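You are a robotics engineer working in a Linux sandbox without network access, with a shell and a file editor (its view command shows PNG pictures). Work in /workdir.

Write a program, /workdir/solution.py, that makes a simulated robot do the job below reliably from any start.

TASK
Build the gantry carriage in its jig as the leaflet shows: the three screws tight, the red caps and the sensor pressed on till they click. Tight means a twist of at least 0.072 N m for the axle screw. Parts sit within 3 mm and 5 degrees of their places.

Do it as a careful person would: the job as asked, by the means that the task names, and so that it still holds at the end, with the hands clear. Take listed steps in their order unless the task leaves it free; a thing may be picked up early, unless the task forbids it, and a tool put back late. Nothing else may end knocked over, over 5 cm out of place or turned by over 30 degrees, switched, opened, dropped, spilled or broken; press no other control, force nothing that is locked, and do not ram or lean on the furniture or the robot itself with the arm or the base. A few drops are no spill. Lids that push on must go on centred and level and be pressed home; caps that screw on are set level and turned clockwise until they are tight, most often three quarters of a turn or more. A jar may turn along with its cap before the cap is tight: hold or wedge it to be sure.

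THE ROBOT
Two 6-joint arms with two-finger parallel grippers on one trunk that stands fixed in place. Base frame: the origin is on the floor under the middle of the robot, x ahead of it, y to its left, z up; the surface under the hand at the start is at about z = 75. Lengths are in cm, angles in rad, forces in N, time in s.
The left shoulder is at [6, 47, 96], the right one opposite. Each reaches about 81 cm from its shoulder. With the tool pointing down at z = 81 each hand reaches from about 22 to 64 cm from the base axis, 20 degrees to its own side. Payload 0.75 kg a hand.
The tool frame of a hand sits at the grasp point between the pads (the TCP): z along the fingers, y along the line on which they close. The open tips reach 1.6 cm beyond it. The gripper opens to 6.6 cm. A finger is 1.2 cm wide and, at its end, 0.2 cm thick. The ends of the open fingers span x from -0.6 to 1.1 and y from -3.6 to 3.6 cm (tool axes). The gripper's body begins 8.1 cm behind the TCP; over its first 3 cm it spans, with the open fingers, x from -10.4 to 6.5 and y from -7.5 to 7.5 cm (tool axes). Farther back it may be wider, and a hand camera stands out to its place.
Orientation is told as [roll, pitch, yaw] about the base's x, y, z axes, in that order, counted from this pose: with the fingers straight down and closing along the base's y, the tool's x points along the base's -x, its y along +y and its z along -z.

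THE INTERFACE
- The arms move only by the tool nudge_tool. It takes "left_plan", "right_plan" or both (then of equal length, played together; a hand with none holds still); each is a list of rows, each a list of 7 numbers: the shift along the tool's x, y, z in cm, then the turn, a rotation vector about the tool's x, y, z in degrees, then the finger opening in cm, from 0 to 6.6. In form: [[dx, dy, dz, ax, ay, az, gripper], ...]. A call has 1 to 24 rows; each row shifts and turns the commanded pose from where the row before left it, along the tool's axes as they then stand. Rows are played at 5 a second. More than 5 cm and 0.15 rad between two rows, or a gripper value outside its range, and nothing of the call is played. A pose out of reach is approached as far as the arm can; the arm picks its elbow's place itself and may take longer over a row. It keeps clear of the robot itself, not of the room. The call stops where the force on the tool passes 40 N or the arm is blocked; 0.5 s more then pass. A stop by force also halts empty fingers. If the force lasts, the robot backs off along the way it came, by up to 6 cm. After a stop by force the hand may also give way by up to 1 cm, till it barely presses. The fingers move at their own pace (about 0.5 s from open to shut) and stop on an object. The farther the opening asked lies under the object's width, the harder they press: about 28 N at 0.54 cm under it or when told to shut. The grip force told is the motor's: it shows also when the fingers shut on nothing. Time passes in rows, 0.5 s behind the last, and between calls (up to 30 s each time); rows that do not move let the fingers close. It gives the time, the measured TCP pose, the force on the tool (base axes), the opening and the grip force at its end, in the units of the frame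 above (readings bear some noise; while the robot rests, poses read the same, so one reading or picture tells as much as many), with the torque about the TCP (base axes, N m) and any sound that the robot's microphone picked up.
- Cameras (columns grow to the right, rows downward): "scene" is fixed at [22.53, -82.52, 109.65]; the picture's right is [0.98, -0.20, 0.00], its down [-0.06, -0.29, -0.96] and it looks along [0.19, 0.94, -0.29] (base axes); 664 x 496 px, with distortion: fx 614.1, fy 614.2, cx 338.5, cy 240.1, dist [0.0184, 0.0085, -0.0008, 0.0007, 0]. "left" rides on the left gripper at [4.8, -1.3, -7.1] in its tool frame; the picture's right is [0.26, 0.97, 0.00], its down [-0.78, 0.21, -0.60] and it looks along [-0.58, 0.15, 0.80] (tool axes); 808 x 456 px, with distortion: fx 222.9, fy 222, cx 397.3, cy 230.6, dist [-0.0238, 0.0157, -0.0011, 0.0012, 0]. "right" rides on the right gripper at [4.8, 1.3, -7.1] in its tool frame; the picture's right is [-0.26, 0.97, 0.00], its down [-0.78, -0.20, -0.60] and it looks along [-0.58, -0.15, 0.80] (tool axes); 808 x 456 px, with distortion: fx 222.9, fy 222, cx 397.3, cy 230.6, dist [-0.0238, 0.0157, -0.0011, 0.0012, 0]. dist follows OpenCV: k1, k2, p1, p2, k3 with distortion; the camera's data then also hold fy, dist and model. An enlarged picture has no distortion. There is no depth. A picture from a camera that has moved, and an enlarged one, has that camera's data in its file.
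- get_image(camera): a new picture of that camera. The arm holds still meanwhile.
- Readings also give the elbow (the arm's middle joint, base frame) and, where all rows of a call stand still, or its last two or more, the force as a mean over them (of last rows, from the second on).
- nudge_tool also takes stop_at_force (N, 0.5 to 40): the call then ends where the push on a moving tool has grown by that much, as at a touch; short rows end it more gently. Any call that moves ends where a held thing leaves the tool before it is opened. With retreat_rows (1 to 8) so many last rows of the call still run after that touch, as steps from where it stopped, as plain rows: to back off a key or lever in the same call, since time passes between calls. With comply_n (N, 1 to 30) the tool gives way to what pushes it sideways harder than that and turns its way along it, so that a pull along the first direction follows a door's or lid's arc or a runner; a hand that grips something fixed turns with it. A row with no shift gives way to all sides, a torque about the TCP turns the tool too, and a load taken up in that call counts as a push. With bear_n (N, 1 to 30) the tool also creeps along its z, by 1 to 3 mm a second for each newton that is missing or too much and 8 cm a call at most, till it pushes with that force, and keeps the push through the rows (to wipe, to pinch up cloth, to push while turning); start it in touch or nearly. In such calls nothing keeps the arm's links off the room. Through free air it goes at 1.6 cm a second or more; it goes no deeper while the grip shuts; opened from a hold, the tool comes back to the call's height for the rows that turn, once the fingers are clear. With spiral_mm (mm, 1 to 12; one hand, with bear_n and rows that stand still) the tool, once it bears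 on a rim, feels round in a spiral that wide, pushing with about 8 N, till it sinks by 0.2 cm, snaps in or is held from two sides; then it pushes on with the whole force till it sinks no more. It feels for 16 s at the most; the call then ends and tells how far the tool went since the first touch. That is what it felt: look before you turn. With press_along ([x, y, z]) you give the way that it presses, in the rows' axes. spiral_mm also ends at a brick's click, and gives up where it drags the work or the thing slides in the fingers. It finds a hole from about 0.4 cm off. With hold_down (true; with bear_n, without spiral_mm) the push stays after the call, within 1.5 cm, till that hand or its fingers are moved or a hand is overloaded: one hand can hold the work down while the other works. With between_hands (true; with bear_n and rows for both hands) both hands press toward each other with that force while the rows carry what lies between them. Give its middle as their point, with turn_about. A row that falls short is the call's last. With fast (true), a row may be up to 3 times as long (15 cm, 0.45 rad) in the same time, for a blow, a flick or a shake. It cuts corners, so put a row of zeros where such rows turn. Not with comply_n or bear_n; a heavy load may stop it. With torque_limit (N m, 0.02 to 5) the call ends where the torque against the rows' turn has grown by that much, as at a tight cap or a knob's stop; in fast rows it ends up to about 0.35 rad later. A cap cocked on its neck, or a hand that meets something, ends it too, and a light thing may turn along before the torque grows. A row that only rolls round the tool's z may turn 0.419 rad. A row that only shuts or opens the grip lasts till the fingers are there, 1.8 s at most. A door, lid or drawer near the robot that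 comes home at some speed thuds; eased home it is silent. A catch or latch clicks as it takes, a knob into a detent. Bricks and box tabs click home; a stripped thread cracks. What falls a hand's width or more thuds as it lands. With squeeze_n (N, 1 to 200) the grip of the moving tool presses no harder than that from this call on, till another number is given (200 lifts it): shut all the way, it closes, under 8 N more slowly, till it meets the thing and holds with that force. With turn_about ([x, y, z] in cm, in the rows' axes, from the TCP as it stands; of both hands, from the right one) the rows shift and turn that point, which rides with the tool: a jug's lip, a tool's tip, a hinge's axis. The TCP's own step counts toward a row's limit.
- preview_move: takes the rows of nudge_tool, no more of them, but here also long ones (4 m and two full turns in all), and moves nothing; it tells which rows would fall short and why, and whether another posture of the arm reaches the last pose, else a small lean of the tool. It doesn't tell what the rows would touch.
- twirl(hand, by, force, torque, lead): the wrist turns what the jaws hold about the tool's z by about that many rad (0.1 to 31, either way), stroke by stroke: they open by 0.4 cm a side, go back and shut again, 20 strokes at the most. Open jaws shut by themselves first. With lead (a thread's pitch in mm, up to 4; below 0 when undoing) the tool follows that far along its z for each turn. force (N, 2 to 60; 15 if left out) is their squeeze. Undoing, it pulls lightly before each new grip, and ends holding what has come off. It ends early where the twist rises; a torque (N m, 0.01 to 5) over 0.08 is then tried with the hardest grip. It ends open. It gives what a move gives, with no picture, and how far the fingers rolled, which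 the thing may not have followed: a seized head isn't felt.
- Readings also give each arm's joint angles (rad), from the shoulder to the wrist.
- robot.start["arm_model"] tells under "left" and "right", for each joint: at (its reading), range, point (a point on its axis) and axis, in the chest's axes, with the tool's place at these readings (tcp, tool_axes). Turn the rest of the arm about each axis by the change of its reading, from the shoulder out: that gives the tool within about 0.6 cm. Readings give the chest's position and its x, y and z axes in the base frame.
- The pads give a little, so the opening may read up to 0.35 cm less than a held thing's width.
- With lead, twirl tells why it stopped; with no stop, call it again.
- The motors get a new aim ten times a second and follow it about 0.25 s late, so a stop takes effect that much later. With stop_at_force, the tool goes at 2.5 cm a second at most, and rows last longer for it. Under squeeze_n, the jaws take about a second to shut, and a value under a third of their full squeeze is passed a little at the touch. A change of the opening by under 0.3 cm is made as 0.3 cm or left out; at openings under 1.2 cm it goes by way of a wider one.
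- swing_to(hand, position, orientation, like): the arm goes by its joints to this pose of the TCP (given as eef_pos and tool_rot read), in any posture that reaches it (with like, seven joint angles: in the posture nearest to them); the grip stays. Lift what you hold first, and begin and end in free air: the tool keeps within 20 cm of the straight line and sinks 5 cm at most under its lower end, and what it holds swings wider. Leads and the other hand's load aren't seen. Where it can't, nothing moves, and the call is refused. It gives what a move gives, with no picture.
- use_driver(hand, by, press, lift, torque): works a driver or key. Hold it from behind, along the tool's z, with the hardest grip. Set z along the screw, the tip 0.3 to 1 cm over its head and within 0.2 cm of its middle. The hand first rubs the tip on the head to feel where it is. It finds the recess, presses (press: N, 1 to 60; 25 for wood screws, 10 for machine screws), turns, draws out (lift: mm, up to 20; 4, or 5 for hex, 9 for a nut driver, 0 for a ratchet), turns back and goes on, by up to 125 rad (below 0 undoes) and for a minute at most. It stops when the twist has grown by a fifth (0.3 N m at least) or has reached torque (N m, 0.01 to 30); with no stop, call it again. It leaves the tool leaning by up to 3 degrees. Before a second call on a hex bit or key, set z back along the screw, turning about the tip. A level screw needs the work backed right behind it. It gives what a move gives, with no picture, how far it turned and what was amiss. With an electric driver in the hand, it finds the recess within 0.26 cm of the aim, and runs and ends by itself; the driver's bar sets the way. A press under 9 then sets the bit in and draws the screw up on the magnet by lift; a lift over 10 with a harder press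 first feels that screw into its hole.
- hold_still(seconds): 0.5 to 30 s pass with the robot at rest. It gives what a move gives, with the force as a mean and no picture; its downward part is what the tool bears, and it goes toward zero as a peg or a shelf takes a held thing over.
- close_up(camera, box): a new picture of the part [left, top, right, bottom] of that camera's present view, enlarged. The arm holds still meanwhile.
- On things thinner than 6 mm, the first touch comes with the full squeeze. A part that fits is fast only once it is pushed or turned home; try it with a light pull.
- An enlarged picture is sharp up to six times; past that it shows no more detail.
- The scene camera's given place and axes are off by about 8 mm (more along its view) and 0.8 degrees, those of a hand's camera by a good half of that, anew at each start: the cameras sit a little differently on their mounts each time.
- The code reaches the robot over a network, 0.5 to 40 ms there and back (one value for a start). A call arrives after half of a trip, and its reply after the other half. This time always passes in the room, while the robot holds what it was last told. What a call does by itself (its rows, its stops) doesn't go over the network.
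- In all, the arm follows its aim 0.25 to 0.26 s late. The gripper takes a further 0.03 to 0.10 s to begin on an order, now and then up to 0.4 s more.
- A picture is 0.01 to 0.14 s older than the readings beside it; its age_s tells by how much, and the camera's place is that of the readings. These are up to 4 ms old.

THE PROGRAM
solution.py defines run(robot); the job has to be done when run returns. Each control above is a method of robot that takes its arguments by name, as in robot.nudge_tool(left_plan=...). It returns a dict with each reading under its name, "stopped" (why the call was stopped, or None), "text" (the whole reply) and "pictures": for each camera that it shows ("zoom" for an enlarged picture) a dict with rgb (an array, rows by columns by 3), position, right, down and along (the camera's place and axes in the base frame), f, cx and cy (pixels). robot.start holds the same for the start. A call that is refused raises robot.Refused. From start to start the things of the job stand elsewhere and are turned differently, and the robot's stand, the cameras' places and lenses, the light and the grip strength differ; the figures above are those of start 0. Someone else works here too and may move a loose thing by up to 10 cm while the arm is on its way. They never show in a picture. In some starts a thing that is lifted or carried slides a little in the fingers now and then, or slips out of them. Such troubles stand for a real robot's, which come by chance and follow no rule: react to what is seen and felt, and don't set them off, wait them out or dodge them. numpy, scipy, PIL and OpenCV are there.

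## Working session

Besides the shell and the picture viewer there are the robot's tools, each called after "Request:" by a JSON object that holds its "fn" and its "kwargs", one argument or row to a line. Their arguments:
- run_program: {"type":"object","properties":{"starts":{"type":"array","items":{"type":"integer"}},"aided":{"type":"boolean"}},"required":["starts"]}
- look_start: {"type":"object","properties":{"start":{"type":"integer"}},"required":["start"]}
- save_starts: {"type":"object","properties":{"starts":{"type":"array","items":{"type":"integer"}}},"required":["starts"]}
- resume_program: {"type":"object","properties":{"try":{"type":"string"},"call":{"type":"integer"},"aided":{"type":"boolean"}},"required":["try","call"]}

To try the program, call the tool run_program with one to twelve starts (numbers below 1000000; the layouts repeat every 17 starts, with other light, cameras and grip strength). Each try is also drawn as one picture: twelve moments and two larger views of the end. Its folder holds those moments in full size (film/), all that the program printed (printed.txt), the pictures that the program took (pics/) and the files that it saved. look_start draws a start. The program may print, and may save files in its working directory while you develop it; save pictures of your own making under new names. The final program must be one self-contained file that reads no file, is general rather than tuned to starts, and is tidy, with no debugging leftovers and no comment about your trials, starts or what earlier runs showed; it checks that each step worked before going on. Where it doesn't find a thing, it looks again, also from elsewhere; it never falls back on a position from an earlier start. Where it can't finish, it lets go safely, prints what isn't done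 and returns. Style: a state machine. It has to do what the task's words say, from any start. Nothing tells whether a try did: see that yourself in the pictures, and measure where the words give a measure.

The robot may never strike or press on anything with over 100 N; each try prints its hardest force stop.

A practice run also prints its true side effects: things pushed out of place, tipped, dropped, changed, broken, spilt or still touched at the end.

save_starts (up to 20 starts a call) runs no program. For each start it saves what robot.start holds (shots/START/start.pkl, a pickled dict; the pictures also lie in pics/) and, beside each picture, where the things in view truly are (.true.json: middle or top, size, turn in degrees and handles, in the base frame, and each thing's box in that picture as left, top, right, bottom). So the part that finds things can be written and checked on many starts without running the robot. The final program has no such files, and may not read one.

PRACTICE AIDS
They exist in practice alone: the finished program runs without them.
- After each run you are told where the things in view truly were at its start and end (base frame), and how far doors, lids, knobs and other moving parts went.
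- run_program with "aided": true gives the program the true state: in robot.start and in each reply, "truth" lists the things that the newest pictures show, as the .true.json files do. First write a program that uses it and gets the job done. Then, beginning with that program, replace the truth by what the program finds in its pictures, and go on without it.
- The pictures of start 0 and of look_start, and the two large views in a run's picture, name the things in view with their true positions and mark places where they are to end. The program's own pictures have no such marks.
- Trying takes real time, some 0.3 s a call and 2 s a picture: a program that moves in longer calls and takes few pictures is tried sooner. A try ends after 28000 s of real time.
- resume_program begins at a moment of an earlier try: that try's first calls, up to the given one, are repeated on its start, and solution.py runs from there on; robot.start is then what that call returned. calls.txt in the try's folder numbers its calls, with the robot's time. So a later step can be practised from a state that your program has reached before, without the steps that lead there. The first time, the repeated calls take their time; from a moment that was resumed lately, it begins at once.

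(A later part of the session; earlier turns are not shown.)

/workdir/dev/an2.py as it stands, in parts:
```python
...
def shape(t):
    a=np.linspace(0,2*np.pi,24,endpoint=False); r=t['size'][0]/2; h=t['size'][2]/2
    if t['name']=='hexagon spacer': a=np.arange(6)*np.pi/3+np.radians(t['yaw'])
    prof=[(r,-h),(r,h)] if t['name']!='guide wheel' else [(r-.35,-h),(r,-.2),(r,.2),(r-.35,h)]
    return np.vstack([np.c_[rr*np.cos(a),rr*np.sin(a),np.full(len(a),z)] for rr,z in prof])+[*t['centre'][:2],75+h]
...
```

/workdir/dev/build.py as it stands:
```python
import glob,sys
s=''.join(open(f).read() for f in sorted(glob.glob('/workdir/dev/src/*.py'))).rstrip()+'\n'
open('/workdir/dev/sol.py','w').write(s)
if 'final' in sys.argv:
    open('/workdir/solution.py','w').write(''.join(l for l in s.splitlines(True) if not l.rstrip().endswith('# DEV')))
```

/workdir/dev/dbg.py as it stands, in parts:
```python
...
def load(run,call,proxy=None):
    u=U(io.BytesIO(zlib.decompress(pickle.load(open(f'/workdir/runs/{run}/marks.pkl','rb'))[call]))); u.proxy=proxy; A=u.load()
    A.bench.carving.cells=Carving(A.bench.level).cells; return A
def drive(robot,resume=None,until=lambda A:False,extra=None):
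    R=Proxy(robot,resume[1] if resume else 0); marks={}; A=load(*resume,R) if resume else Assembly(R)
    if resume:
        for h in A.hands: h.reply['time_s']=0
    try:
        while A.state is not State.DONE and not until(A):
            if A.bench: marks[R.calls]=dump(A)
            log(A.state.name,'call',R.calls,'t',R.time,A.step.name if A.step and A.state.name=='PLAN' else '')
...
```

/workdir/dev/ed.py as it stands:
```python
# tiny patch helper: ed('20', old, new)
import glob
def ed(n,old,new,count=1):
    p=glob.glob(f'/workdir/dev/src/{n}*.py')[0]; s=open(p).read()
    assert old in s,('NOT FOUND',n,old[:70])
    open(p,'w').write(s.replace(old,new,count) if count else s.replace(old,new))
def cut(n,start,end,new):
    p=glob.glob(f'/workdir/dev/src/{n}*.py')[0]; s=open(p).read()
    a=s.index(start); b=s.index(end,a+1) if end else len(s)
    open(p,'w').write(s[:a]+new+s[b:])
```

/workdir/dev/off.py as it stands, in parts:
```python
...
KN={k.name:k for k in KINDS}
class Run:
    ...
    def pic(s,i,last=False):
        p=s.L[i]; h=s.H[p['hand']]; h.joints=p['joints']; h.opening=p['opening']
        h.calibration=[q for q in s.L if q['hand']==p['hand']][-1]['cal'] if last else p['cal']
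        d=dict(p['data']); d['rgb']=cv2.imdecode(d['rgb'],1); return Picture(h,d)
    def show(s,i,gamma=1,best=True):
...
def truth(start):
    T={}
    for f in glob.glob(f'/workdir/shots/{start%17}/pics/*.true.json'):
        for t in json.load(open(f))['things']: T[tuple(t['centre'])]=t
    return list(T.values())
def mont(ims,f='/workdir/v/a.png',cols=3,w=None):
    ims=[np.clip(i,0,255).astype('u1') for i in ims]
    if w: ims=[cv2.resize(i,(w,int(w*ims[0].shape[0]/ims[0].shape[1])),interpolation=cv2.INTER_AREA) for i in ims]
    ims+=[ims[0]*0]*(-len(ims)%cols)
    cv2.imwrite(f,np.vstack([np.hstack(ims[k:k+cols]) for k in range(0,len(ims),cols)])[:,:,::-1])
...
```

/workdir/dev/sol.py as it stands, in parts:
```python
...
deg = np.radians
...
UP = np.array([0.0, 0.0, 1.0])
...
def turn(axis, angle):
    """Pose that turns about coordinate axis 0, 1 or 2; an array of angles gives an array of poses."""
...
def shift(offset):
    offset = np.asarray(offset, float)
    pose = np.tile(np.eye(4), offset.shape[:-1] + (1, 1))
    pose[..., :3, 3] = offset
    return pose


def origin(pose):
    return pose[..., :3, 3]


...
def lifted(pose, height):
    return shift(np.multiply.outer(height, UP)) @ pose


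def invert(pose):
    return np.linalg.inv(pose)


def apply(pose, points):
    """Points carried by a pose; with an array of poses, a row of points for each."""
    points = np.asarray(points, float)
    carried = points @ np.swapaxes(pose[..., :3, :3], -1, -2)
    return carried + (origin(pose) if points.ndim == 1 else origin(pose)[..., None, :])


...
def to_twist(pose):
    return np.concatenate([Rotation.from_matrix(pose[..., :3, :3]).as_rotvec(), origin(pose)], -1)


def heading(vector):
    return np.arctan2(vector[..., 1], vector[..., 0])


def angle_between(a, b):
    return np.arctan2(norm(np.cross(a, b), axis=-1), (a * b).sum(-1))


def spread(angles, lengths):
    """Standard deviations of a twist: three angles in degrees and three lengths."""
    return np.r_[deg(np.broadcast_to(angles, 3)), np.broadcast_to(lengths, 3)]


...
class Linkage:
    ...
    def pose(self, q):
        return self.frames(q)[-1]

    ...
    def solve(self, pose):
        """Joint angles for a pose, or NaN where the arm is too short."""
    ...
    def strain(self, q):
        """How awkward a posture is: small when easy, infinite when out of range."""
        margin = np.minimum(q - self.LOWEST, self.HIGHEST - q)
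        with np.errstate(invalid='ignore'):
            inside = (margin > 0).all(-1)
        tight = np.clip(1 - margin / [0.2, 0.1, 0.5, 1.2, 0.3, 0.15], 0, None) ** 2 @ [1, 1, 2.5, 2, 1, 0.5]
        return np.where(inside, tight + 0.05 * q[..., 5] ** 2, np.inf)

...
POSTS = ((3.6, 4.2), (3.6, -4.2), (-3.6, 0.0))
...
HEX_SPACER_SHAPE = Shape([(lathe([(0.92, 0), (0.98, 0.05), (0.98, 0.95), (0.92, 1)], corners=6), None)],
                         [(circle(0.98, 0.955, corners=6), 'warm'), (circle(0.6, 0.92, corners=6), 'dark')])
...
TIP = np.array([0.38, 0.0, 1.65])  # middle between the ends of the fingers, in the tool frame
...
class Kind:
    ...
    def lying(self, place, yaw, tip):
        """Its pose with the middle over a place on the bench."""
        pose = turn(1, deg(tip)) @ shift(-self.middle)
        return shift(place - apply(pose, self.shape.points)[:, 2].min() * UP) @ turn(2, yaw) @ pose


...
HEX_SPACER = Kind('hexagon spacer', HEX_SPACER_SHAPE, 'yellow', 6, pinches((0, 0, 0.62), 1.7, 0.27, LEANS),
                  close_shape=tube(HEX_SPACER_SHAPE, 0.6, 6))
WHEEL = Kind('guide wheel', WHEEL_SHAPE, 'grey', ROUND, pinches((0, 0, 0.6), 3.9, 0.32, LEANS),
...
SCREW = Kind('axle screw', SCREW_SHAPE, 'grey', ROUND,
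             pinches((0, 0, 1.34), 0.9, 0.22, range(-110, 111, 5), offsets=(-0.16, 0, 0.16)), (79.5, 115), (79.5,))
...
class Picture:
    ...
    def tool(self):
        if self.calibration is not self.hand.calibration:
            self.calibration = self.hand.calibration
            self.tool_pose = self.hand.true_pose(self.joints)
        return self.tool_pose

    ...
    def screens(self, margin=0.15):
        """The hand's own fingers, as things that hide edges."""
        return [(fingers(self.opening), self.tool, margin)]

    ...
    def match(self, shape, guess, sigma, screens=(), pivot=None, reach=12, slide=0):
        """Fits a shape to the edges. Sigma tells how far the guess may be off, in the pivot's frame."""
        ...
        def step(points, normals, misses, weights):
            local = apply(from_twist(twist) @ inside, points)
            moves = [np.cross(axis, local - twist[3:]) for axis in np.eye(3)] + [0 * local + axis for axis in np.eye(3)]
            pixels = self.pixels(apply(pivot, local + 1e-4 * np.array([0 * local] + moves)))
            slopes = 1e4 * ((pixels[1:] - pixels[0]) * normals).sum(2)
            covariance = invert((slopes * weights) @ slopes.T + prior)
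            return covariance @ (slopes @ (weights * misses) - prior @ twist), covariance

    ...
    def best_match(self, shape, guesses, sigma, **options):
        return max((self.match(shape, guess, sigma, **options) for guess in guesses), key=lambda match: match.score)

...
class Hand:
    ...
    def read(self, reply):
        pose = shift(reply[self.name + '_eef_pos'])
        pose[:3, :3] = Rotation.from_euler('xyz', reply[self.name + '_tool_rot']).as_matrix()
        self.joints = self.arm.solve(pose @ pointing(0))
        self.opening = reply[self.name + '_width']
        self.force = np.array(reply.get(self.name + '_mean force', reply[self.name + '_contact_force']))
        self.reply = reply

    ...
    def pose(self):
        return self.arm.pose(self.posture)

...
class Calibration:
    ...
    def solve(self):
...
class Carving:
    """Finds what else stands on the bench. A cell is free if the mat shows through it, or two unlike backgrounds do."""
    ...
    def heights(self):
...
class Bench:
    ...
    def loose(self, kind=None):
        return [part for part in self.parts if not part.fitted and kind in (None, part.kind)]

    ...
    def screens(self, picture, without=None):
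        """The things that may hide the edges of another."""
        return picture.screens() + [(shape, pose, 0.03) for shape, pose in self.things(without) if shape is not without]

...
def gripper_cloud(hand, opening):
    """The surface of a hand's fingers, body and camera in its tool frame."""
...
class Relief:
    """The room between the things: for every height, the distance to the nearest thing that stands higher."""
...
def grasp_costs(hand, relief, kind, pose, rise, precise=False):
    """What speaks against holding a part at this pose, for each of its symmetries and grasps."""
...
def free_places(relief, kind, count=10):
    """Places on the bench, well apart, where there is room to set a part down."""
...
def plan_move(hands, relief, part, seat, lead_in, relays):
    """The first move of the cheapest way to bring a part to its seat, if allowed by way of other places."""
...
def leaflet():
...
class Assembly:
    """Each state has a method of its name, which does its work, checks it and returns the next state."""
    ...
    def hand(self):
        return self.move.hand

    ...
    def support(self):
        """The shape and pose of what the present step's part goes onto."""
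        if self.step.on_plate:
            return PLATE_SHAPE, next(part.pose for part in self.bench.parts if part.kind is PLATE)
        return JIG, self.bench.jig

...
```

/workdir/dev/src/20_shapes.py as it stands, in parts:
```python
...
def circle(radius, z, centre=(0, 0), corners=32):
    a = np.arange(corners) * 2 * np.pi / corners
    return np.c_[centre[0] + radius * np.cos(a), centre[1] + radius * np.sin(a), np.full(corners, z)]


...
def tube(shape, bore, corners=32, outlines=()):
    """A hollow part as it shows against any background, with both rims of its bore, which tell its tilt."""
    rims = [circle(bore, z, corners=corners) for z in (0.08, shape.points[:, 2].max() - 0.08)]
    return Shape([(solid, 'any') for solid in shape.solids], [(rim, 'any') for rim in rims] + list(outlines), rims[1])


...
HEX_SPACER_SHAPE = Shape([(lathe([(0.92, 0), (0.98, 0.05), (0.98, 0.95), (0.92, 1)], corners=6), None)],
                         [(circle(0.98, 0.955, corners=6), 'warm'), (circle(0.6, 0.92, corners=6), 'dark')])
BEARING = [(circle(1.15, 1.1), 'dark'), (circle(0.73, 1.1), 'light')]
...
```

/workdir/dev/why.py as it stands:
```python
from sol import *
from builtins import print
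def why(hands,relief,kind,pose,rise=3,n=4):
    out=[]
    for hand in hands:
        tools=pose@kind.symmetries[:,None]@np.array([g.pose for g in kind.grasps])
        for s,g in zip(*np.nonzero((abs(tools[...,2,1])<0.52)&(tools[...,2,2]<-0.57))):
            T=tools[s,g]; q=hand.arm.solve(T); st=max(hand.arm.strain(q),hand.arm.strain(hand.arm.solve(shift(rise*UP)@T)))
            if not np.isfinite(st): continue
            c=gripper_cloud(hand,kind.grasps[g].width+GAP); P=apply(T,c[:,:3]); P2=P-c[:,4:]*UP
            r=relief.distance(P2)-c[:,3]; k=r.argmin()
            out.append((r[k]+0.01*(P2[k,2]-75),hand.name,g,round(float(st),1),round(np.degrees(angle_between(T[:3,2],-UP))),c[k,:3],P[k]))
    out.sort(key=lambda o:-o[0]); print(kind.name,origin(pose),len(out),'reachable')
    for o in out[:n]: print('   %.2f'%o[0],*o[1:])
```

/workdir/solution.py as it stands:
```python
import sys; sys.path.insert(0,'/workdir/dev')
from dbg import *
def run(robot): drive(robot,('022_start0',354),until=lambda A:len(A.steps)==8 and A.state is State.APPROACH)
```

View /workdir/v/a.png

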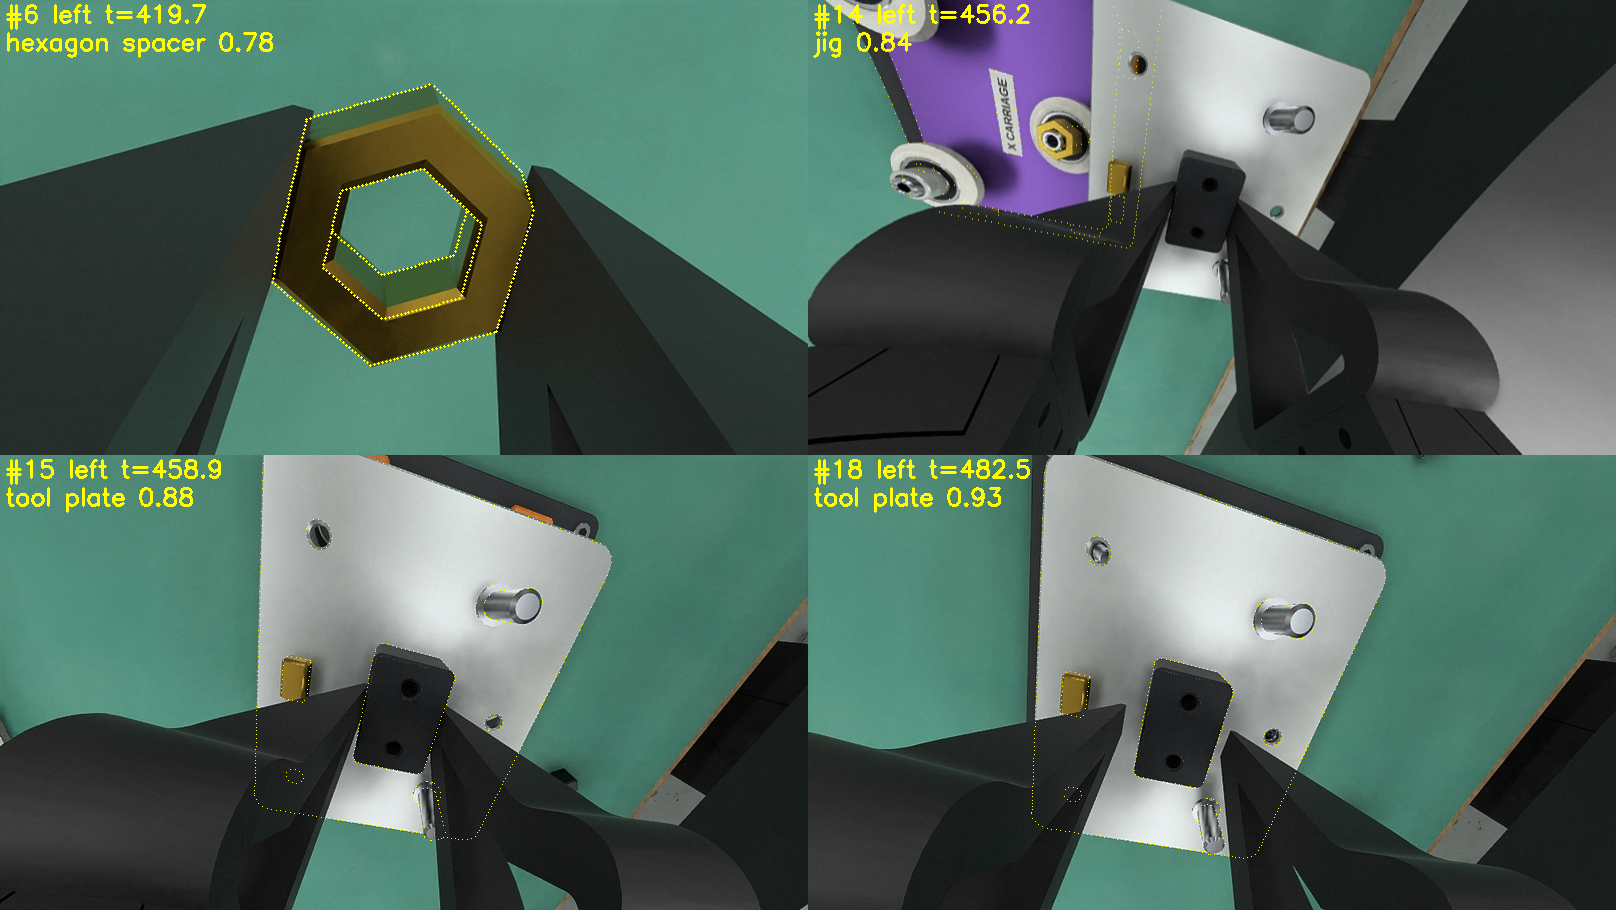

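```bash
cd /workdir/dev; cat > t15.py <<'EOF'
from off import *
for run,idx in (('023_start0',(5,3,10)),('022_start0',(1,))):
    R=Run(run)
    for i in idx:
        P=R.pic(i); n,pose,_=R.L[i]['fits'][-1]; s=KN[n].close_shape
        m=P.match(s,pose,spread((6,6,1),(0.2,0.2,0.2)),P.screens(0.1),reach=10)
        print(n,m.score,10*origin(invert(pose)@m.pose),np.degrees(to_twist(invert(pose)@m.pose)[:3]),apply(invert(pose),origin(P.camera)))
R=Run('023_start0'); P=R.pic(6); pose=R.L[6]['fits'][0][1]; print(apply(invert(pose),origin(P.camera)), np.degrees(angle_between(pose[:3,2],UP)),np.degrees(angle_between(P.tool[:3,2],-UP)))
mont([R.show(5)[60:400,200:600],R.show(10)[60:400,200:600],R.show(3)[60:400,200:600]],cols=3)
EOF
python3 t15.py
```

```text
hexagon spacer 0.8477011494252874 [-0.06 -1.18 -0.53] [-6.78  0.42 -0.05] [ 0.07  2.21 12.24]
round spacer 0.8538205980066446 [-0.05  0.08 -0.13] [0.34 0.11 0.05] [ 1.39 -1.52 11.72]
hexagon spacer 0.8235294117647058 [0.25 0.01 0.02] [-1.02 -1.18 -0.37] [-0.89 -3.53 12.3 ]
round spacer 0.992831541218638 [ 0.01 -0.03  0.01] [-0.27 -0.01 -0.06] [-0.86 -1.07 12.85]
[-3.42 -1.07  9.89] 6.989113206469588 15.560027130259868
```

View /workdir/v/a.png

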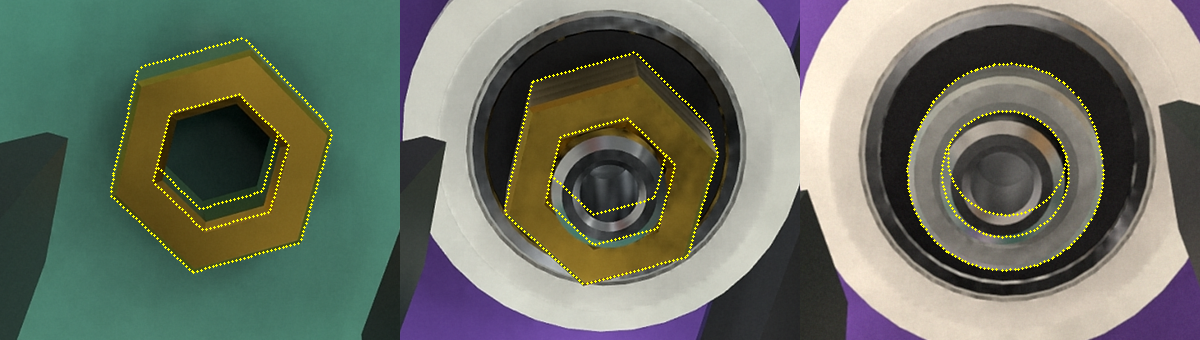

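```bash
cd /workdir/dev; cat > /tmp/p.py <<'EOF'
import sys; sys.path.insert(0,'/workdir/dev')
from ed import *
ed('25',"tube(HEX_SPACER_SHAPE, 0.6, 6))","tube(HEX_SPACER_SHAPE, 0.52, 6))")
ed('20',"(circle(0.6, 0.92, corners=6), 'dark')","(circle(0.52, 0.92, corners=6), 'dark')")
EOF
python3 /tmp/p.py; python3 build.py; cat >> t15.py <<'EOF'
P=R.pic(6); pv=P.tool@shift(TIP); m=P.best_match(HEX_SPACER.close_shape,pv@turn(1,deg([0,-10,10]))@invert(pv)@pose,spread((1,6,1),(0.2,0.04,0.1)),screens=P.screens(0.1),pivot=pv,reach=12,slide=40)
print(m.score,np.degrees(angle_between(m.pose[:3,2],UP)))
P=R.pic(5); pose=R.L[5]['fits'][-1][1]; m=P.match(HEX_SPACER.shape,pose,spread((.1,.1,15),(1,1,.15)),reach=10); print(m.score,10*origin(invert(pose)@m.pose))
import dbg
from why import why
A=dbg.load('023_start0',437); B=A.bench
for post in POSTS: why(A.hands,Relief(B),SCREW,A.support[1]@shift([*post,0]),rise=2.1,n=3)
EOF
python3 t15.py
```

```text
hexagon spacer 0.8518518518518519 [-0.07 -0.41 -0.39] [-1.9   0.46 -0.04] [ 0.07  2.21 12.24]
round spacer 0.8538205980066446 [-0.05  0.08 -0.13] [0.34 0.11 0.05] [ 1.39 -1.52 11.72]
hexagon spacer 0.7167832167832168 [0.24 0.01 0.09] [-0.7  -1.22 -0.39] [-0.89 -3.53 12.3 ]
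round spacer 0.992831541218638 [ 0.01 -0.03  0.01] [-0.27 -0.01 -0.06] [-0.86 -1.07 12.85]
[-3.42 -1.07  9.89] 6.989113206469588 15.560027130259868
1.0 0.45892877052163406
0.9375 [0.   0.01 0.08]
axle screw [43.06  4.95 79.58] 1256 reachable
   2.74 left 36 1.0 50 [ 0.38 -1.06  1.65] [43.75  4.15 80.66]
   2.74 left 98 1.0 50 [0.38 1.06 1.65] [43.75  4.15 80.66]
   2.74 left 51 0.5 25 [ 0.38 -1.06  1.65] [43.84  4.23 80.66]
axle screw [43.01 -3.45 79.58] 1254 reachable
   2.60 right 78 0.9 20 [ -0.  -0. -20.] [ 47.81  -8.3  101.24]
   2.60 right 79 0.9 20 [ -0.  -0. -20.] [ 47.92  -8.41 101.19]
   2.58 right 76 0.9 15 [-0.54  1.02  0.45] [41.84 -3.71 82.11]
axle screw [35.83  0.79 79.58] 1904 reachable
   2.13 left 98 0.3 50 [-0.54 -1.6   0.45] [35.57 -0.81 82.14]
   2.13 right 98 0.3 50 [-0.54 -1.6   0.45] [35.57 -0.81 82.14]
   2.07 left 95 0.2 45 [-0.76 -1.94 -0.15] [35.4  -1.15 82.73]
```

```bash
cd /workdir/dev; cat > t16.py <<'EOF'
from off import *
import dbg
A=dbg.load('023_start0',437); B=A.bench
np.set_printoptions(precision=1)
P=np.arange(-110,111,5); sel=(abs(P)>=15)&(abs(P)<=60); print('pitch',P[sel])
def show(name,c):
    c=c.min(0).reshape(-1,3); print('%-14s'%name,' '.join('%4.1f'%v for v in c.min(1)[sel]))
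for p in B.loose(SCREW):
    rel=Relief(B,p); print(origin(p.pose),np.degrees(heading(-p.pose[:3,2])),np.degrees(angle_between(p.pose[:3,2],UP)))
    show('pick',grasp_costs(A.hands[1],rel,SCREW,lifted(p.pose, rel.level - apply(p.pose, SCREW.shape.points)[:, 2].min()),3))
for post in POSTS:
  for h in A.hands: show(h.name,grasp_costs(h,rel,SCREW,A.support[1]@shift([*post,0]),2.1,True))
show('ideal',grasp_costs(A.hands[1],rel,SCREW,SCREW.lying(np.array([32,-22,B.level]),deg(45+180),79.5),3))
EOF
python3 t16.py
```

```text
pitch [-60 -55 -50 -45 -40 -35 -30 -25 -20 -15  15  20  25  30  35  40  45  50  55  60]
[ 28.  -23.7  75.4] 7.257063654555031 79.5
pick            inf  inf  inf  inf  inf  inf  inf  inf  inf  inf  inf  inf  inf  inf  inf  inf  inf  inf  inf  inf
[ 32.4 -10.8  76.2] 35.52376397693976 115.0
pick            inf  inf  inf  inf  inf  inf  inf  inf  inf  inf  inf  inf  inf  inf  inf  inf  inf  inf  inf  inf
[ 49.8 -13.1  75.4] -67.17335880797935 79.5
pick            inf  inf  inf  inf  inf  inf  inf  inf  inf  inf  inf  inf  inf  inf  inf  inf  inf  inf  inf  inf
left            inf  2.2  1.7  1.3  1.0  0.8  0.6  0.4  0.4  0.4  1.7  2.2  2.7  3.4  4.1  4.8  5.7  6.6  7.6  inf
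right           inf  inf  inf  6.6  inf  inf  1.6  1.3  1.2  2.5  4.0  2.9  2.8  3.3  4.3  5.3  9.7  inf  inf  inf
left            inf  5.6  3.7  3.3  3.0  3.0  1.6  1.2  0.8  1.5  2.8  2.4  2.7  3.4  4.4  5.4  7.8  8.6  inf  inf
right           inf  inf  inf  inf  2.0  1.1  0.8  0.6  0.5  0.5  1.7  2.2  2.7  3.4  4.2  5.3  6.5  8.7 12.0  inf
left            inf  2.8  1.7  1.3  1.0  0.7  0.6  0.4  0.4  0.4  1.7  2.2  2.7  3.4  4.1  4.8  5.7  6.6  7.7  inf
right           inf  3.6  1.7  1.3  1.0  0.8  0.6  0.5  0.4  0.5  1.7  2.2  2.7  3.4  4.1  4.8  5.7  6.6  7.7  inf
ideal           inf  inf  inf  inf  inf  inf  inf  inf  inf  inf  inf  inf  inf  inf  inf  inf  inf  inf  inf  inf
```

```bash
cd /workdir/dev; cat > t17.py <<'EOF'
from off import *
import dbg
A=dbg.load('023_start0',437); B=A.bench; rel=Relief(B,B.loose(SCREW)[0]); h=A.hands[1]
pose=SCREW.lying(np.array([32,-22,B.level]),deg(45+180),79.5); print(B.level,apply(pose,[0,0,1.34]),apply(pose,[0,0,0]))
for p in (-60,-45,-35,35,45,60):
  for o in range(3):
    g=SCREW.grasps[(p+110)//5*3+o]; T=pose@SCREW.symmetries@g.pose; k=(T[:,2,2]+5*abs(T[:,2,1])).argmin(); T=T[k]
    c=gripper_cloud(h,1.8); P=apply(T,c[:,:3])-c[:,4:]*UP; j=P[:,2].argmin()
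    print(p,o,round(np.degrees(angle_between(T[:3,2],-UP))),h.arm.solve(T),'%.1f'%h.arm.strain(h.arm.solve(T)),c[j],'%.2f'%(P[j,2]-B.level),'tip %.2f'%(P[:96,2].min()-B.level))
EOF
python3 t17.py
```

```text
75.182339747493 [ 31.62 -22.38  75.66] [ 32.56 -21.44  75.42]
-60 0 20 [ 0.76  0.32  2.34  0.06  0.14 -0.08] inf [ 0.87  0.9   1.65  0.12 -0.05] 0.21 tip 0.21
-60 1 20 [ 0.76  0.32  2.35  0.06  0.13 -0.08] inf [ 0.87  0.9   1.65  0.12 -0.05] 0.16 tip 0.16
-60 2 20 [ 0.76  0.32  2.36  0.06  0.13 -0.09] inf [ 0.87  0.9   1.65  0.12 -0.05] 0.10 tip 0.10
-45 0 35 [ 0.76  0.33  2.53  3.09  0.32 -3.12] inf [ 0.87  0.9   1.65  0.12 -0.05] 0.16 tip 0.16
-45 1 35 [ 0.76  0.33  2.53  3.09  0.33 -3.12] inf [ 0.87  0.9   1.65  0.12 -0.05] 0.07 tip 0.07
-45 2 35 [ 0.76  0.34  2.53  3.09  0.33 -3.12] inf [ 0.87  0.9   1.65  0.12 -0.05] -0.02 tip -0.02
-35 0 44 [ 0.75  0.41  2.62  3.1   0.66 -3.14] inf [ 0.87  0.9   1.65  0.12 -0.05] 0.14 tip 0.14
-35 1 44 [ 0.75  0.42  2.62  3.1   0.67 -3.14] inf [ 0.87  0.9   1.65  0.12 -0.05] 0.03 tip 0.03
-35 2 44 [ 0.75  0.42  2.62  3.1   0.68 -3.14] inf [ 0.87  0.9   1.65  0.12 -0.05] -0.09 tip -0.09
35 0 44 [0.75 0.45 2.64 3.1  0.72 0.  ] inf [-10.4  -2.5  -8.1   0.7   0.9] -1.29 tip -0.09
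35 1 44 [0.75 0.44 2.63 3.1  0.71 0.  ] inf [-10.4  -2.5  -8.1   0.7   0.9] -1.18 tip 0.03
35 2 44 [0.75 0.43 2.63 3.1  0.7  0.  ] inf [-10.4  -2.5  -8.1   0.7   0.9] -1.07 tip 0.14
45 0 34 [0.75 0.35 2.55 3.09 0.36 0.02] inf [-0.11  0.9   1.65  0.12 -0.05] -0.02 tip -0.02
45 1 34 [0.75 0.35 2.55 3.09 0.36 0.02] inf [-0.11  0.9   1.65  0.12 -0.05] 0.07 tip 0.07
45 2 34 [0.75 0.34 2.55 3.09 0.35 0.02] inf [-0.11  0.9   1.65  0.12 -0.05] 0.16 tip 0.16
60 0 20 [0.76 0.31 2.38 0.08 0.11 3.04] inf [-0.11  0.9   1.65  0.12 -0.05] 0.10 tip 0.10
60 1 20 [0.76 0.31 2.38 0.08 0.11 3.04] inf [-0.11  0.9   1.65  0.12 -0.05] 0.16 tip 0.16
60 2 20 [0.76 0.31 2.37 0.07 0.12 3.05] inf [-0.11  0.9   1.65  0.12 -0.05] 0.21 tip 0.21
```

```bash
cd /workdir/dev; cat > t18.py <<'EOF'
from off import *
import dbg
A=dbg.load('023_start0',437); B=A.bench
print([(j['range']) for j in pickle.load(open('/workdir/shots/0/start.pkl','rb'))['arm_model']['right']['joints']])
p=B.loose(SCREW)[0]; rel=Relief(B,p); print([q.round() for q in free_places(rel,SCREW)])
m=plan_move(A.hands,rel,p,A.support[1]@A.step.place,0.6,True); print(m.cost,m.final)
h=A.hands[1]
for place in ([32,-22],[45,-8],[48,-35]):
  for yaw in range(0,360,30):
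    pose=SCREW.lying(np.array([*place,B.level]),deg(yaw+180),79.5)
    c=grasp_costs(h,rel,SCREW,pose,3).min(0).reshape(-1,3).min(1); P=np.arange(-110,111,5)
    print(yaw,'%.1f %.1f |'%(c[(P>=-45)&(P<0)].min(),c[(P<=45)&(P>0)].min()),end=' ')
  print()
EOF
python3 t18.py
```

```text
Traceback (most recent call last):
  File "/workdir/dev/t18.py", line 4, in <module>
    print([(j['range']) for j in pickle.load(open('/workdir/shots/0/start.pkl','rb'))['arm_model']['right']['joints']])
                                 ~~~~~~~~~~~~~~~~~~~~~~~~~~~~~~~~~~~~~~~~~~~~~~~~~~~~~~~~~~~~~~~~~~~~~~~~~~^^^^^^^^^^
KeyError: 'joints'
```

```bash
cd /workdir/dev; sed -i "4s/.*/print(str(pickle.load(open('\/workdir\/shots\/0\/start.pkl','rb'))['arm_model']['right'])[:700])/" t18.py; python3 t18.py
```

```text
{'at': [0.906, 0.29182, 0.0, 1.23185, -0.00017, 1.64201, 0.90076], 'range': [[-3.05433, 3.05433], [-1.81514, 1.22173], [0.0, 0.0], [0.03491, 3.10669], [-3.05433, 3.05433], [-1.8326, 2.19911], [-3.05433, 3.05433]], 'point': [[6.0, -47.0, -4.81], [6.0, -47.0, 0.0], [6.0, -47.0, 0.0], [14.84, -35.72, 27.02], [27.17, -19.99, 27.96], [33.33, -12.13, 28.43], [33.17, -12.33, 17.96]], 'axis': [[0.0, 0.0, 1.0], [-0.7871, 0.6169, 0.0], [0.0, 0.0, 0.0], [-0.7871, 0.6169, 0.0], [0.6162, 0.7862, 0.0471], [-0.787, 0.6169, -0.0002], [-0.0147, -0.0191, -0.9997]], 'slides': [False, False, False, False, False, False, False], 'tcp': [33.04, -12.51, 8.46], 'tool_axes': [[-0.9999, -0.0043, 0.014], [-0.0045, 0.99
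[array([54.,  0., 75.]), array([26., -3., 75.]), array([54.,  8., 75.]), array([56., -8., 75.]), array([ 26., -15.,  75.]), array([26., 15., 75.]), array([34., 15., 75.]), array([54., 15., 75.]), array([38., 21., 75.]), array([26., 23., 75.])]
inf True
0 inf inf | 30 inf inf | 60 inf inf | 90 2.3 1.4 | 120 1.8 1.8 | 150 inf inf | 180 inf inf | 210 inf inf | 240 inf 0.9 | 270 1.7 inf | 300 1.7 0.6 | 330 1.7 inf | 
0 inf inf | 30 inf inf | 60 inf inf | 90 inf inf | 120 inf inf | 150 inf inf | 180 inf inf | 210 inf inf | 240 inf inf | 270 inf inf | 300 inf inf | 330 inf inf | 
0 inf inf | 30 inf inf | 60 3.2 2.3 | 90 1.6 0.6 | 120 3.6 3.0 | 150 inf inf | 180 inf inf | 210 inf inf | 240 inf inf | 270 inf inf | 300 inf inf | 330 inf inf | 
```

```bash
cd /workdir/dev; cat > t18.py <<'EOF'
from off import *
import dbg
A=dbg.load('023_start0',437); B=A.bench
p=B.loose(SCREW)[0]; rel=Relief(B,p); P=np.arange(-110,111,5)
for h in A.hands:
  c=grasp_costs(h,rel,SCREW,lifted(p.pose, rel.level - apply(p.pose, SCREW.shape.points)[:, 2].min()),3).min(0).reshape(-1,3).min(1); print(h.name,P[np.isfinite(c)])
h=A.hands[1]
for place in list(free_places(rel,SCREW))[:5]:
  for yaw in range(0,360,30):
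    pose=SCREW.lying(place,deg(yaw+180),79.5)
    c=grasp_costs(h,rel,SCREW,pose,3).min(0).reshape(-1,3).min(1); 
    print(yaw,'%.1f %.1f |'%(c[abs(P)<=45].min(),c[abs(P)>60].min()),end=' ')
  print(place)
EOF
python3 t18.py
```

```text
left []
right [-105 -100  -95  -90  -85  -80   90   95  100  105  110]
0 inf inf | 30 inf inf | 60 inf inf | 90 inf inf | 120 inf inf | 150 inf inf | 180 inf inf | 210 inf inf | 240 inf 2.5 | 270 inf inf | 300 inf inf | 330 inf inf | [53.5   0.   75.18]
0 inf 0.8 | 30 inf 0.9 | 60 inf 0.4 | 90 5.6 2.3 | 120 0.7 0.3 | 150 inf 0.2 | 180 inf 0.4 | 210 inf 0.8 | 240 inf 0.2 | 270 inf 2.3 | 300 inf 0.4 | 330 inf 0.2 | [26.   -2.57 75.18]
0 inf inf | 30 inf inf | 60 inf inf | 90 inf inf | 120 inf inf | 150 inf inf | 180 inf inf | 210 inf inf | 240 inf inf | 270 inf inf | 300 inf inf | 330 inf inf | [53.5   7.71 75.18]
0 inf inf | 30 inf inf | 60 inf inf | 90 inf inf | 120 inf inf | 150 inf inf | 180 inf inf | 210 inf inf | 240 inf inf | 270 inf inf | 300 inf inf | 330 inf inf | [56.   -7.71 75.18]
0 inf 0.2 | 30 inf 0.2 | 60 inf 0.4 | 90 6.4 2.2 | 120 0.7 0.3 | 150 1.7 0.2 | 180 1.7 0.1 | 210 2.2 0.1 | 240 inf 0.1 | 270 3.3 2.2 | 300 inf 0.3 | 330 inf 0.2 | [ 26.   -15.43  75.18]
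```

```bash
cd /workdir/dev; python3 - <<'EOF'
s=open('dbg.py').read()
s=s.replace("    A.bench.carving.cells=Carving(A.bench.level).cells; return A","""    A.bench.carving.cells=Carving(A.bench.level).cells
    S={x.name:x for x in leaflet()}; A.steps=[S[x.name] for x in A.steps]; A.step=A.step and S[A.step.name]
    class R0: start=pickle.load(open(f'/workdir/runs/{run}/data.pkl','rb'))['start']
    F=Assembly(R0)
    for new,old in ((F,A),*zip(F.hands,A.hands)):
        for k,v in vars(new).items():
            if not hasattr(old,k): setattr(old,k,v)
    return A""")
open('dbg.py','w').write(s)
EOF
cat > t18.py <<'EOF'
from off import *
import dbg
A=dbg.load('023_start0',437); B=A.bench
for p in B.loose(SCREW):
    t=time.time(); m=plan_move(A.hands,Relief(B,p),p,A.support[1]@A.step.place,0.6,True); print(m.cost,m.final,m.hand.name,origin(m.source),origin(m.target),time.time()-t)
EOF
python3 t18.py
```

```text
13.590614082287095 False right [ 28.04 -23.7   75.42] [ 25.61 -16.11  75.42] 0.7587649822235107
10.215103268181219 False right [ 32.4  -10.79  76.2 ] [ 31.39 -18.68  75.42] 0.7715804576873779
inf True left [ 49.83 -13.12  75.42] [43.06  4.95 79.58] 0.7819688320159912
```

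```bash
cd /workdir/dev; cat > t18.py <<'EOF'
from off import *
import dbg
A=dbg.load('023_start0',437); B=A.bench
H=B.carving.heights(); print('   ',' '.join('%2d'%abs(y) for y in range(-34,-3)))
for x in range(42,64): print(x,' ',' '.join('%2d'%v if v else ' .' for v in H[x-18,62-34:62-3]))
print([ (t['name'],t['centre'],t['size']) for t in truth(0) if 'driver' in t['name'] or 'block' in t['name'] or 'stand' in t['name']])
EOF
python3 t18.py
```

```text
    34 33 32 31 30 29 28 27 26 25 24 23 22 21 20 19 18 17 16 15 14 13 12 11 10  9  8  7  6  5  4
42    .  .  .  .  .  .  2  2  3  3  4  4  4  4  4  4  3  3  3  3  3  2  .  .  .  .  .  .  .  .  .
43    .  .  .  .  .  .  .  .  2  3  3  3  3  3  3  3  3  3  3  3  2  .  .  .  .  .  .  .  .  .  .
44    .  .  .  .  .  .  .  .  .  .  .  .  .  .  .  .  .  .  .  .  .  .  .  .  .  .  .  .  .  .  .
45    .  .  .  .  .  .  .  .  .  .  .  .  .  .  .  .  .  .  .  .  .  .  .  .  .  .  .  .  .  .  .
46    .  .  .  .  .  .  .  .  .  .  .  .  .  .  .  .  .  .  .  .  .  .  .  .  .  .  .  .  .  .  .
47    8  8  9  9  9 10 10 10 11 11 12 12 12 13 13 13 22  9  .  .  .  .  .  .  .  .  .  .  .  .  .
48    8  8  9  9  9 10 10 10 11 11 12 12 23 23 23 23 23 10  9  .  .  .  .  .  .  .  .  .  .  .  .
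49    8  8  9  9  9 19 20 11 11 11 11 11 23 23 23 23 23  9  9  .  .  .  .  .  .  .  .  .  .  .  .
50    8  8 11 11 19 21 21 11 11 11 11 14 23 23 23 23 23 23  9  7  .  .  .  .  .  .  .  .  .  .  .
51    8  9 10 10 20 20 20 10 10 10 10 21 23 23 23 23 23 23 23  7  .  .  .  .  .  .  .  .  .  .  .
52    8  9  9  9 18 20 19  9  9  9  9 21 23 23 23 23 23 23 23  7  .  .  .  .  .  .  .  .  .  .  .
53    8  8  8  9 17 19  8  8  8  8  8 21 22 23 23  9  9  9  9  6  .  .  .  .  .  .  .  .  .  .  .
54    8  7  8  8  8 16  8  8  8  8  8 21  8  8  8  8  8  8  8  .  .  .  .  .  .  .  .  .  .  .  .
55    6  6  6  6  6  6  6  6  6  6  6  .  .  .  .  .  .  .  .  .  .  .  .  .  .  .  .  .  .  .  .
56    .  4  4  4  4  4  4  4  4  4  5  .  .  .  .  .  .  .  .  .  .  .  .  .  .  .  .  .  .  .  .
57    .  .  2  2  2  2  2  2  2  2  2  .  .  .  .  .  .  .  .  .  .  .  .  .  .  .  .  .  .  .  .
58    .  .  .  .  .  .  .  .  .  .  .  .  .  .  .  .  .  .  .  .  .  .  .  .  .  .  .  .  .  .  .
59    .  .  .  .  .  .  .  .  .  .  .  .  .  .  .  .  .  .  .  .  .  .  .  .  .  .  .  .  .  .  .
60    .  .  .  .  .  .  .  .  .  .  .  .  .  .  .  .  .  .  .  .  .  .  .  .  .  .  .  .  .  .  .
61    .  .  .  .  .  .  .  .  .  .  .  .  .  .  .  .  .  .  .  .  .  .  .  .  .  .  .  .  .  .  .
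62    .  .  .  .  .  .  .  .  .  .  .  .  .  .  .  .  .  .  .  .  .  .  .  .  .  .  .  .  .  3  3
63    .  .  .  .  .  .  .  .  .  .  .  .  .  .  .  3  3  3  3  3  3  3  3  3  3  3  3  3  3  4  4
[]
```

```bash
cd /workdir; dev/rs 023_start0 437 'len(A.steps)==7'
```

```text
(no output)
```

Request:
{"fn": "resume_program", "kwargs": {
  "try": "023_start0",
  "call": 83
}}

```text
start 0: the program ran to its end; ended at 93 s after 2 calls; force stops 0; side effects: none; picture: runs/024_start0/film.png
truly, at the start (base frame, cm): round spacer middle [55.0, -5.9, 75.5], turned -25.0 degrees; round spacer middle [23.6, 1.4, 75.5], turned 62.0 degrees; hexagon spacer middle [45.6, 23.1, 75.5], turned 127.0 degrees; round spacer middle [52.0, 10.8, 75.5], turned 9.0 degrees; round spacer middle [37.6, 21.7, 75.5], turned -128.0 degrees; hexagon spacer middle [37.7, 13.6, 75.5], turned -111.0 degrees; guide wheel middle [56.5, -0.2, 75.5], turned 72.0 degrees; guide wheel middle [54.5, 32.7, 75.5], turned 161.0 degrees; guide wheel middle [34.5, 42.1, 75.5], turned 52.0 degrees; tool plate middle [28.4, 22.1, 76.6], turned -91.0 degrees; belt idler middle [32.5, -26.4, 75.7], turned -123.0 degrees; belt idler middle [36.9, -11.9, 75.7], turned 161.0 degrees; axle screw middle [49.8, -12.3, 75.3], turned -17.0 degrees; axle screw middle [31.9, -10.8, 75.3], turned 104.0 degrees; axle screw middle [27.5, -23.8, 75.3], turned -41.0 degrees; idler cap middle [46.5, 17.0, 75.5], turned 5.0 degrees
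truly, at the end (base frame, cm): round spacer middle [55.0, -5.9, 75.5], turned -25.0 degrees; round spacer middle [23.6, 1.4, 75.5], turned 62.0 degrees; hexagon spacer middle [45.6, 23.1, 75.5], turned 127.0 degrees; round spacer middle [52.0, 10.8, 75.5], turned 9.0 degrees; round spacer middle [37.6, 21.7, 75.5], turned -128.0 degrees; hexagon spacer middle [37.7, 13.6, 75.5], turned -111.0 degrees; guide wheel middle [56.5, -0.2, 75.5], turned 72.0 degrees; guide wheel middle [54.5, 32.7, 75.5], turned 161.0 degrees; guide wheel middle [34.5, 42.1, 75.5], turned 52.0 degrees; tool plate middle [28.4, 22.1, 76.6], turned -91.0 degrees; belt idler middle [32.5, -26.4, 75.7], turned -123.0 degrees; belt idler middle [36.9, -11.9, 75.7], turned 161.0 degrees; axle screw middle [49.8, -12.3, 75.3], turned -17.0 degrees; axle screw middle [31.9, -10.8, 75.3], turned 104.0 degrees; axle screw middle [27.5, -23.8, 75.3], turned -41.0 degrees; idler cap middle [46.5, 17.0, 75.5], turned 5.0 degrees
left 8 SEARCH calls 439 cpu 1 | ~~~~~^^
Refused: NaN is not a number from -17.4533 to 17.4533
```

Request:
{"fn": "resume_program", "kwargs": {
  "try": "023_start0",
  "call": 437
}}

```text
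start 0: the program ran to its end; ended at 557 s after 74 calls; force stops 0; side effects: gc screw2 is still touched; picture: runs/025_start0/film.png
truly, at the start (base frame, cm): round spacer middle [55.0, -5.9, 75.5], turned -25.0 degrees; round spacer middle [23.6, 1.4, 75.5], turned 62.0 degrees; hexagon spacer middle [45.6, 23.1, 75.5], turned 127.0 degrees; round spacer middle [52.0, 10.8, 75.5], turned 9.0 degrees; round spacer middle [37.6, 21.7, 75.5], turned -128.0 degrees; hexagon spacer middle [37.7, 13.6, 75.5], turned -111.0 degrees; guide wheel middle [56.5, -0.2, 75.5], turned 72.0 degrees; guide wheel middle [54.5, 32.7, 75.5], turned 161.0 degrees; guide wheel middle [34.5, 42.1, 75.5], turned 52.0 degrees; tool plate middle [28.4, 22.1, 76.6], turned -91.0 degrees; belt idler middle [32.5, -26.4, 75.7], turned -123.0 degrees; belt idler middle [36.9, -11.9, 75.7], turned 161.0 degrees; axle screw middle [49.8, -12.3, 75.3], turned -17.0 degrees; axle screw middle [31.9, -10.8, 75.3], turned 104.0 degrees; axle screw middle [27.5, -23.8, 75.3], turned -41.0 degrees; idler cap middle [46.5, 17.0, 75.5], turned 5.0 degrees
truly, at the end (base frame, cm): round spacer middle [43.2, -3.5, 79.0], turned -27.0 degrees; round spacer middle [43.2, -3.5, 76.9], turned -84.0 degrees; hexagon spacer middle [35.9, 0.8, 76.9], turned 30.0 degrees; guide wheel middle [35.9, 0.8, 77.9], turned -7.0 degrees; guide wheel middle [43.1, -3.5, 77.9], turned -114.0 degrees; tool plate middle [39.6, 0.7, 81.0], turned -90.0 degrees; belt idler middle [32.5, -26.4, 75.7], turned -123.0 degrees; belt idler middle [36.9, -11.9, 75.7], turned 161.0 degrees; axle screw middle [30.9, -17.9, 77.8], turned -49.0 degrees; axle screw middle [27.5, -23.8, 75.3], turned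 -41.0 degrees; idler cap middle [46.5, 17.0, 75.5], turned 5.0 degrees; idler cap middle [35.0, -35.3, 75.5], turned 151.0 degrees; home sensor middle [26.7, 7.2, 75.8], turned -54.0 degrees; electric cross screwdriver shaft middle [51.5, -19.9, 80.5], turned to -0.0 degrees (shut 0.0, open 360.0); way bar (green end pushed in: it drives in; red: o middle [50.9, -19.9, 85.8], slid to 0.5 (shut -0.5, open 0.5); axle plate middle [39.5, 0.8, 77.7], turned -90.0 degrees
truly, parts that move: electric cross screwdriver shaft turns from 0 (shut) to 360 (open) degrees: -0 at the start, -0 to -0 on the way, -0 at the end; way bar (green end pushed in: it drives in; red: o slides from -5 (shut) to 5 (open) mm: 5 at the start, 5 to 5 on the way, 5 at the end
left 8 SET_DOWN calls 511 cpu 5 | TROUBLE the axle screw does not sit between the fingers
```

```bash
cd /workdir; dev/lg 025_start0 | head -70
```

```text
SEARCH call 437 t 0 
PLAN call 489 t 532.7 axle screw in the rear left post #15
 move right False 10.2 [ 32.4 -10.79 76.2 ] [ 31.39 -18.68 75.42] tilts [5, 30]
 located 0.74 [-4.33 2.64 0. ] #17
 felt 0.00573740615439533 located 0.76 [-0.79 0.74 0.06] #18
 gripped 0.79 [0.25 0.17 1.15]
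 held 0.57 [-0.75 1.4 -4.61] [ -0.06 -18.26 0.97] #19
SET_DOWN call 508 t 550.8 
 held 0.34 [ 0.21 -0.03 -0.3 ] [-0.26 -0.16 0.58] #20
 unmoved 0.34
TROUBLE the axle screw does not sit between the fingers
```

```bash
cd /workdir; python3 dev/off.py 025_start0 "17:21" 2 808 0.9
```

```text
(no output)
```

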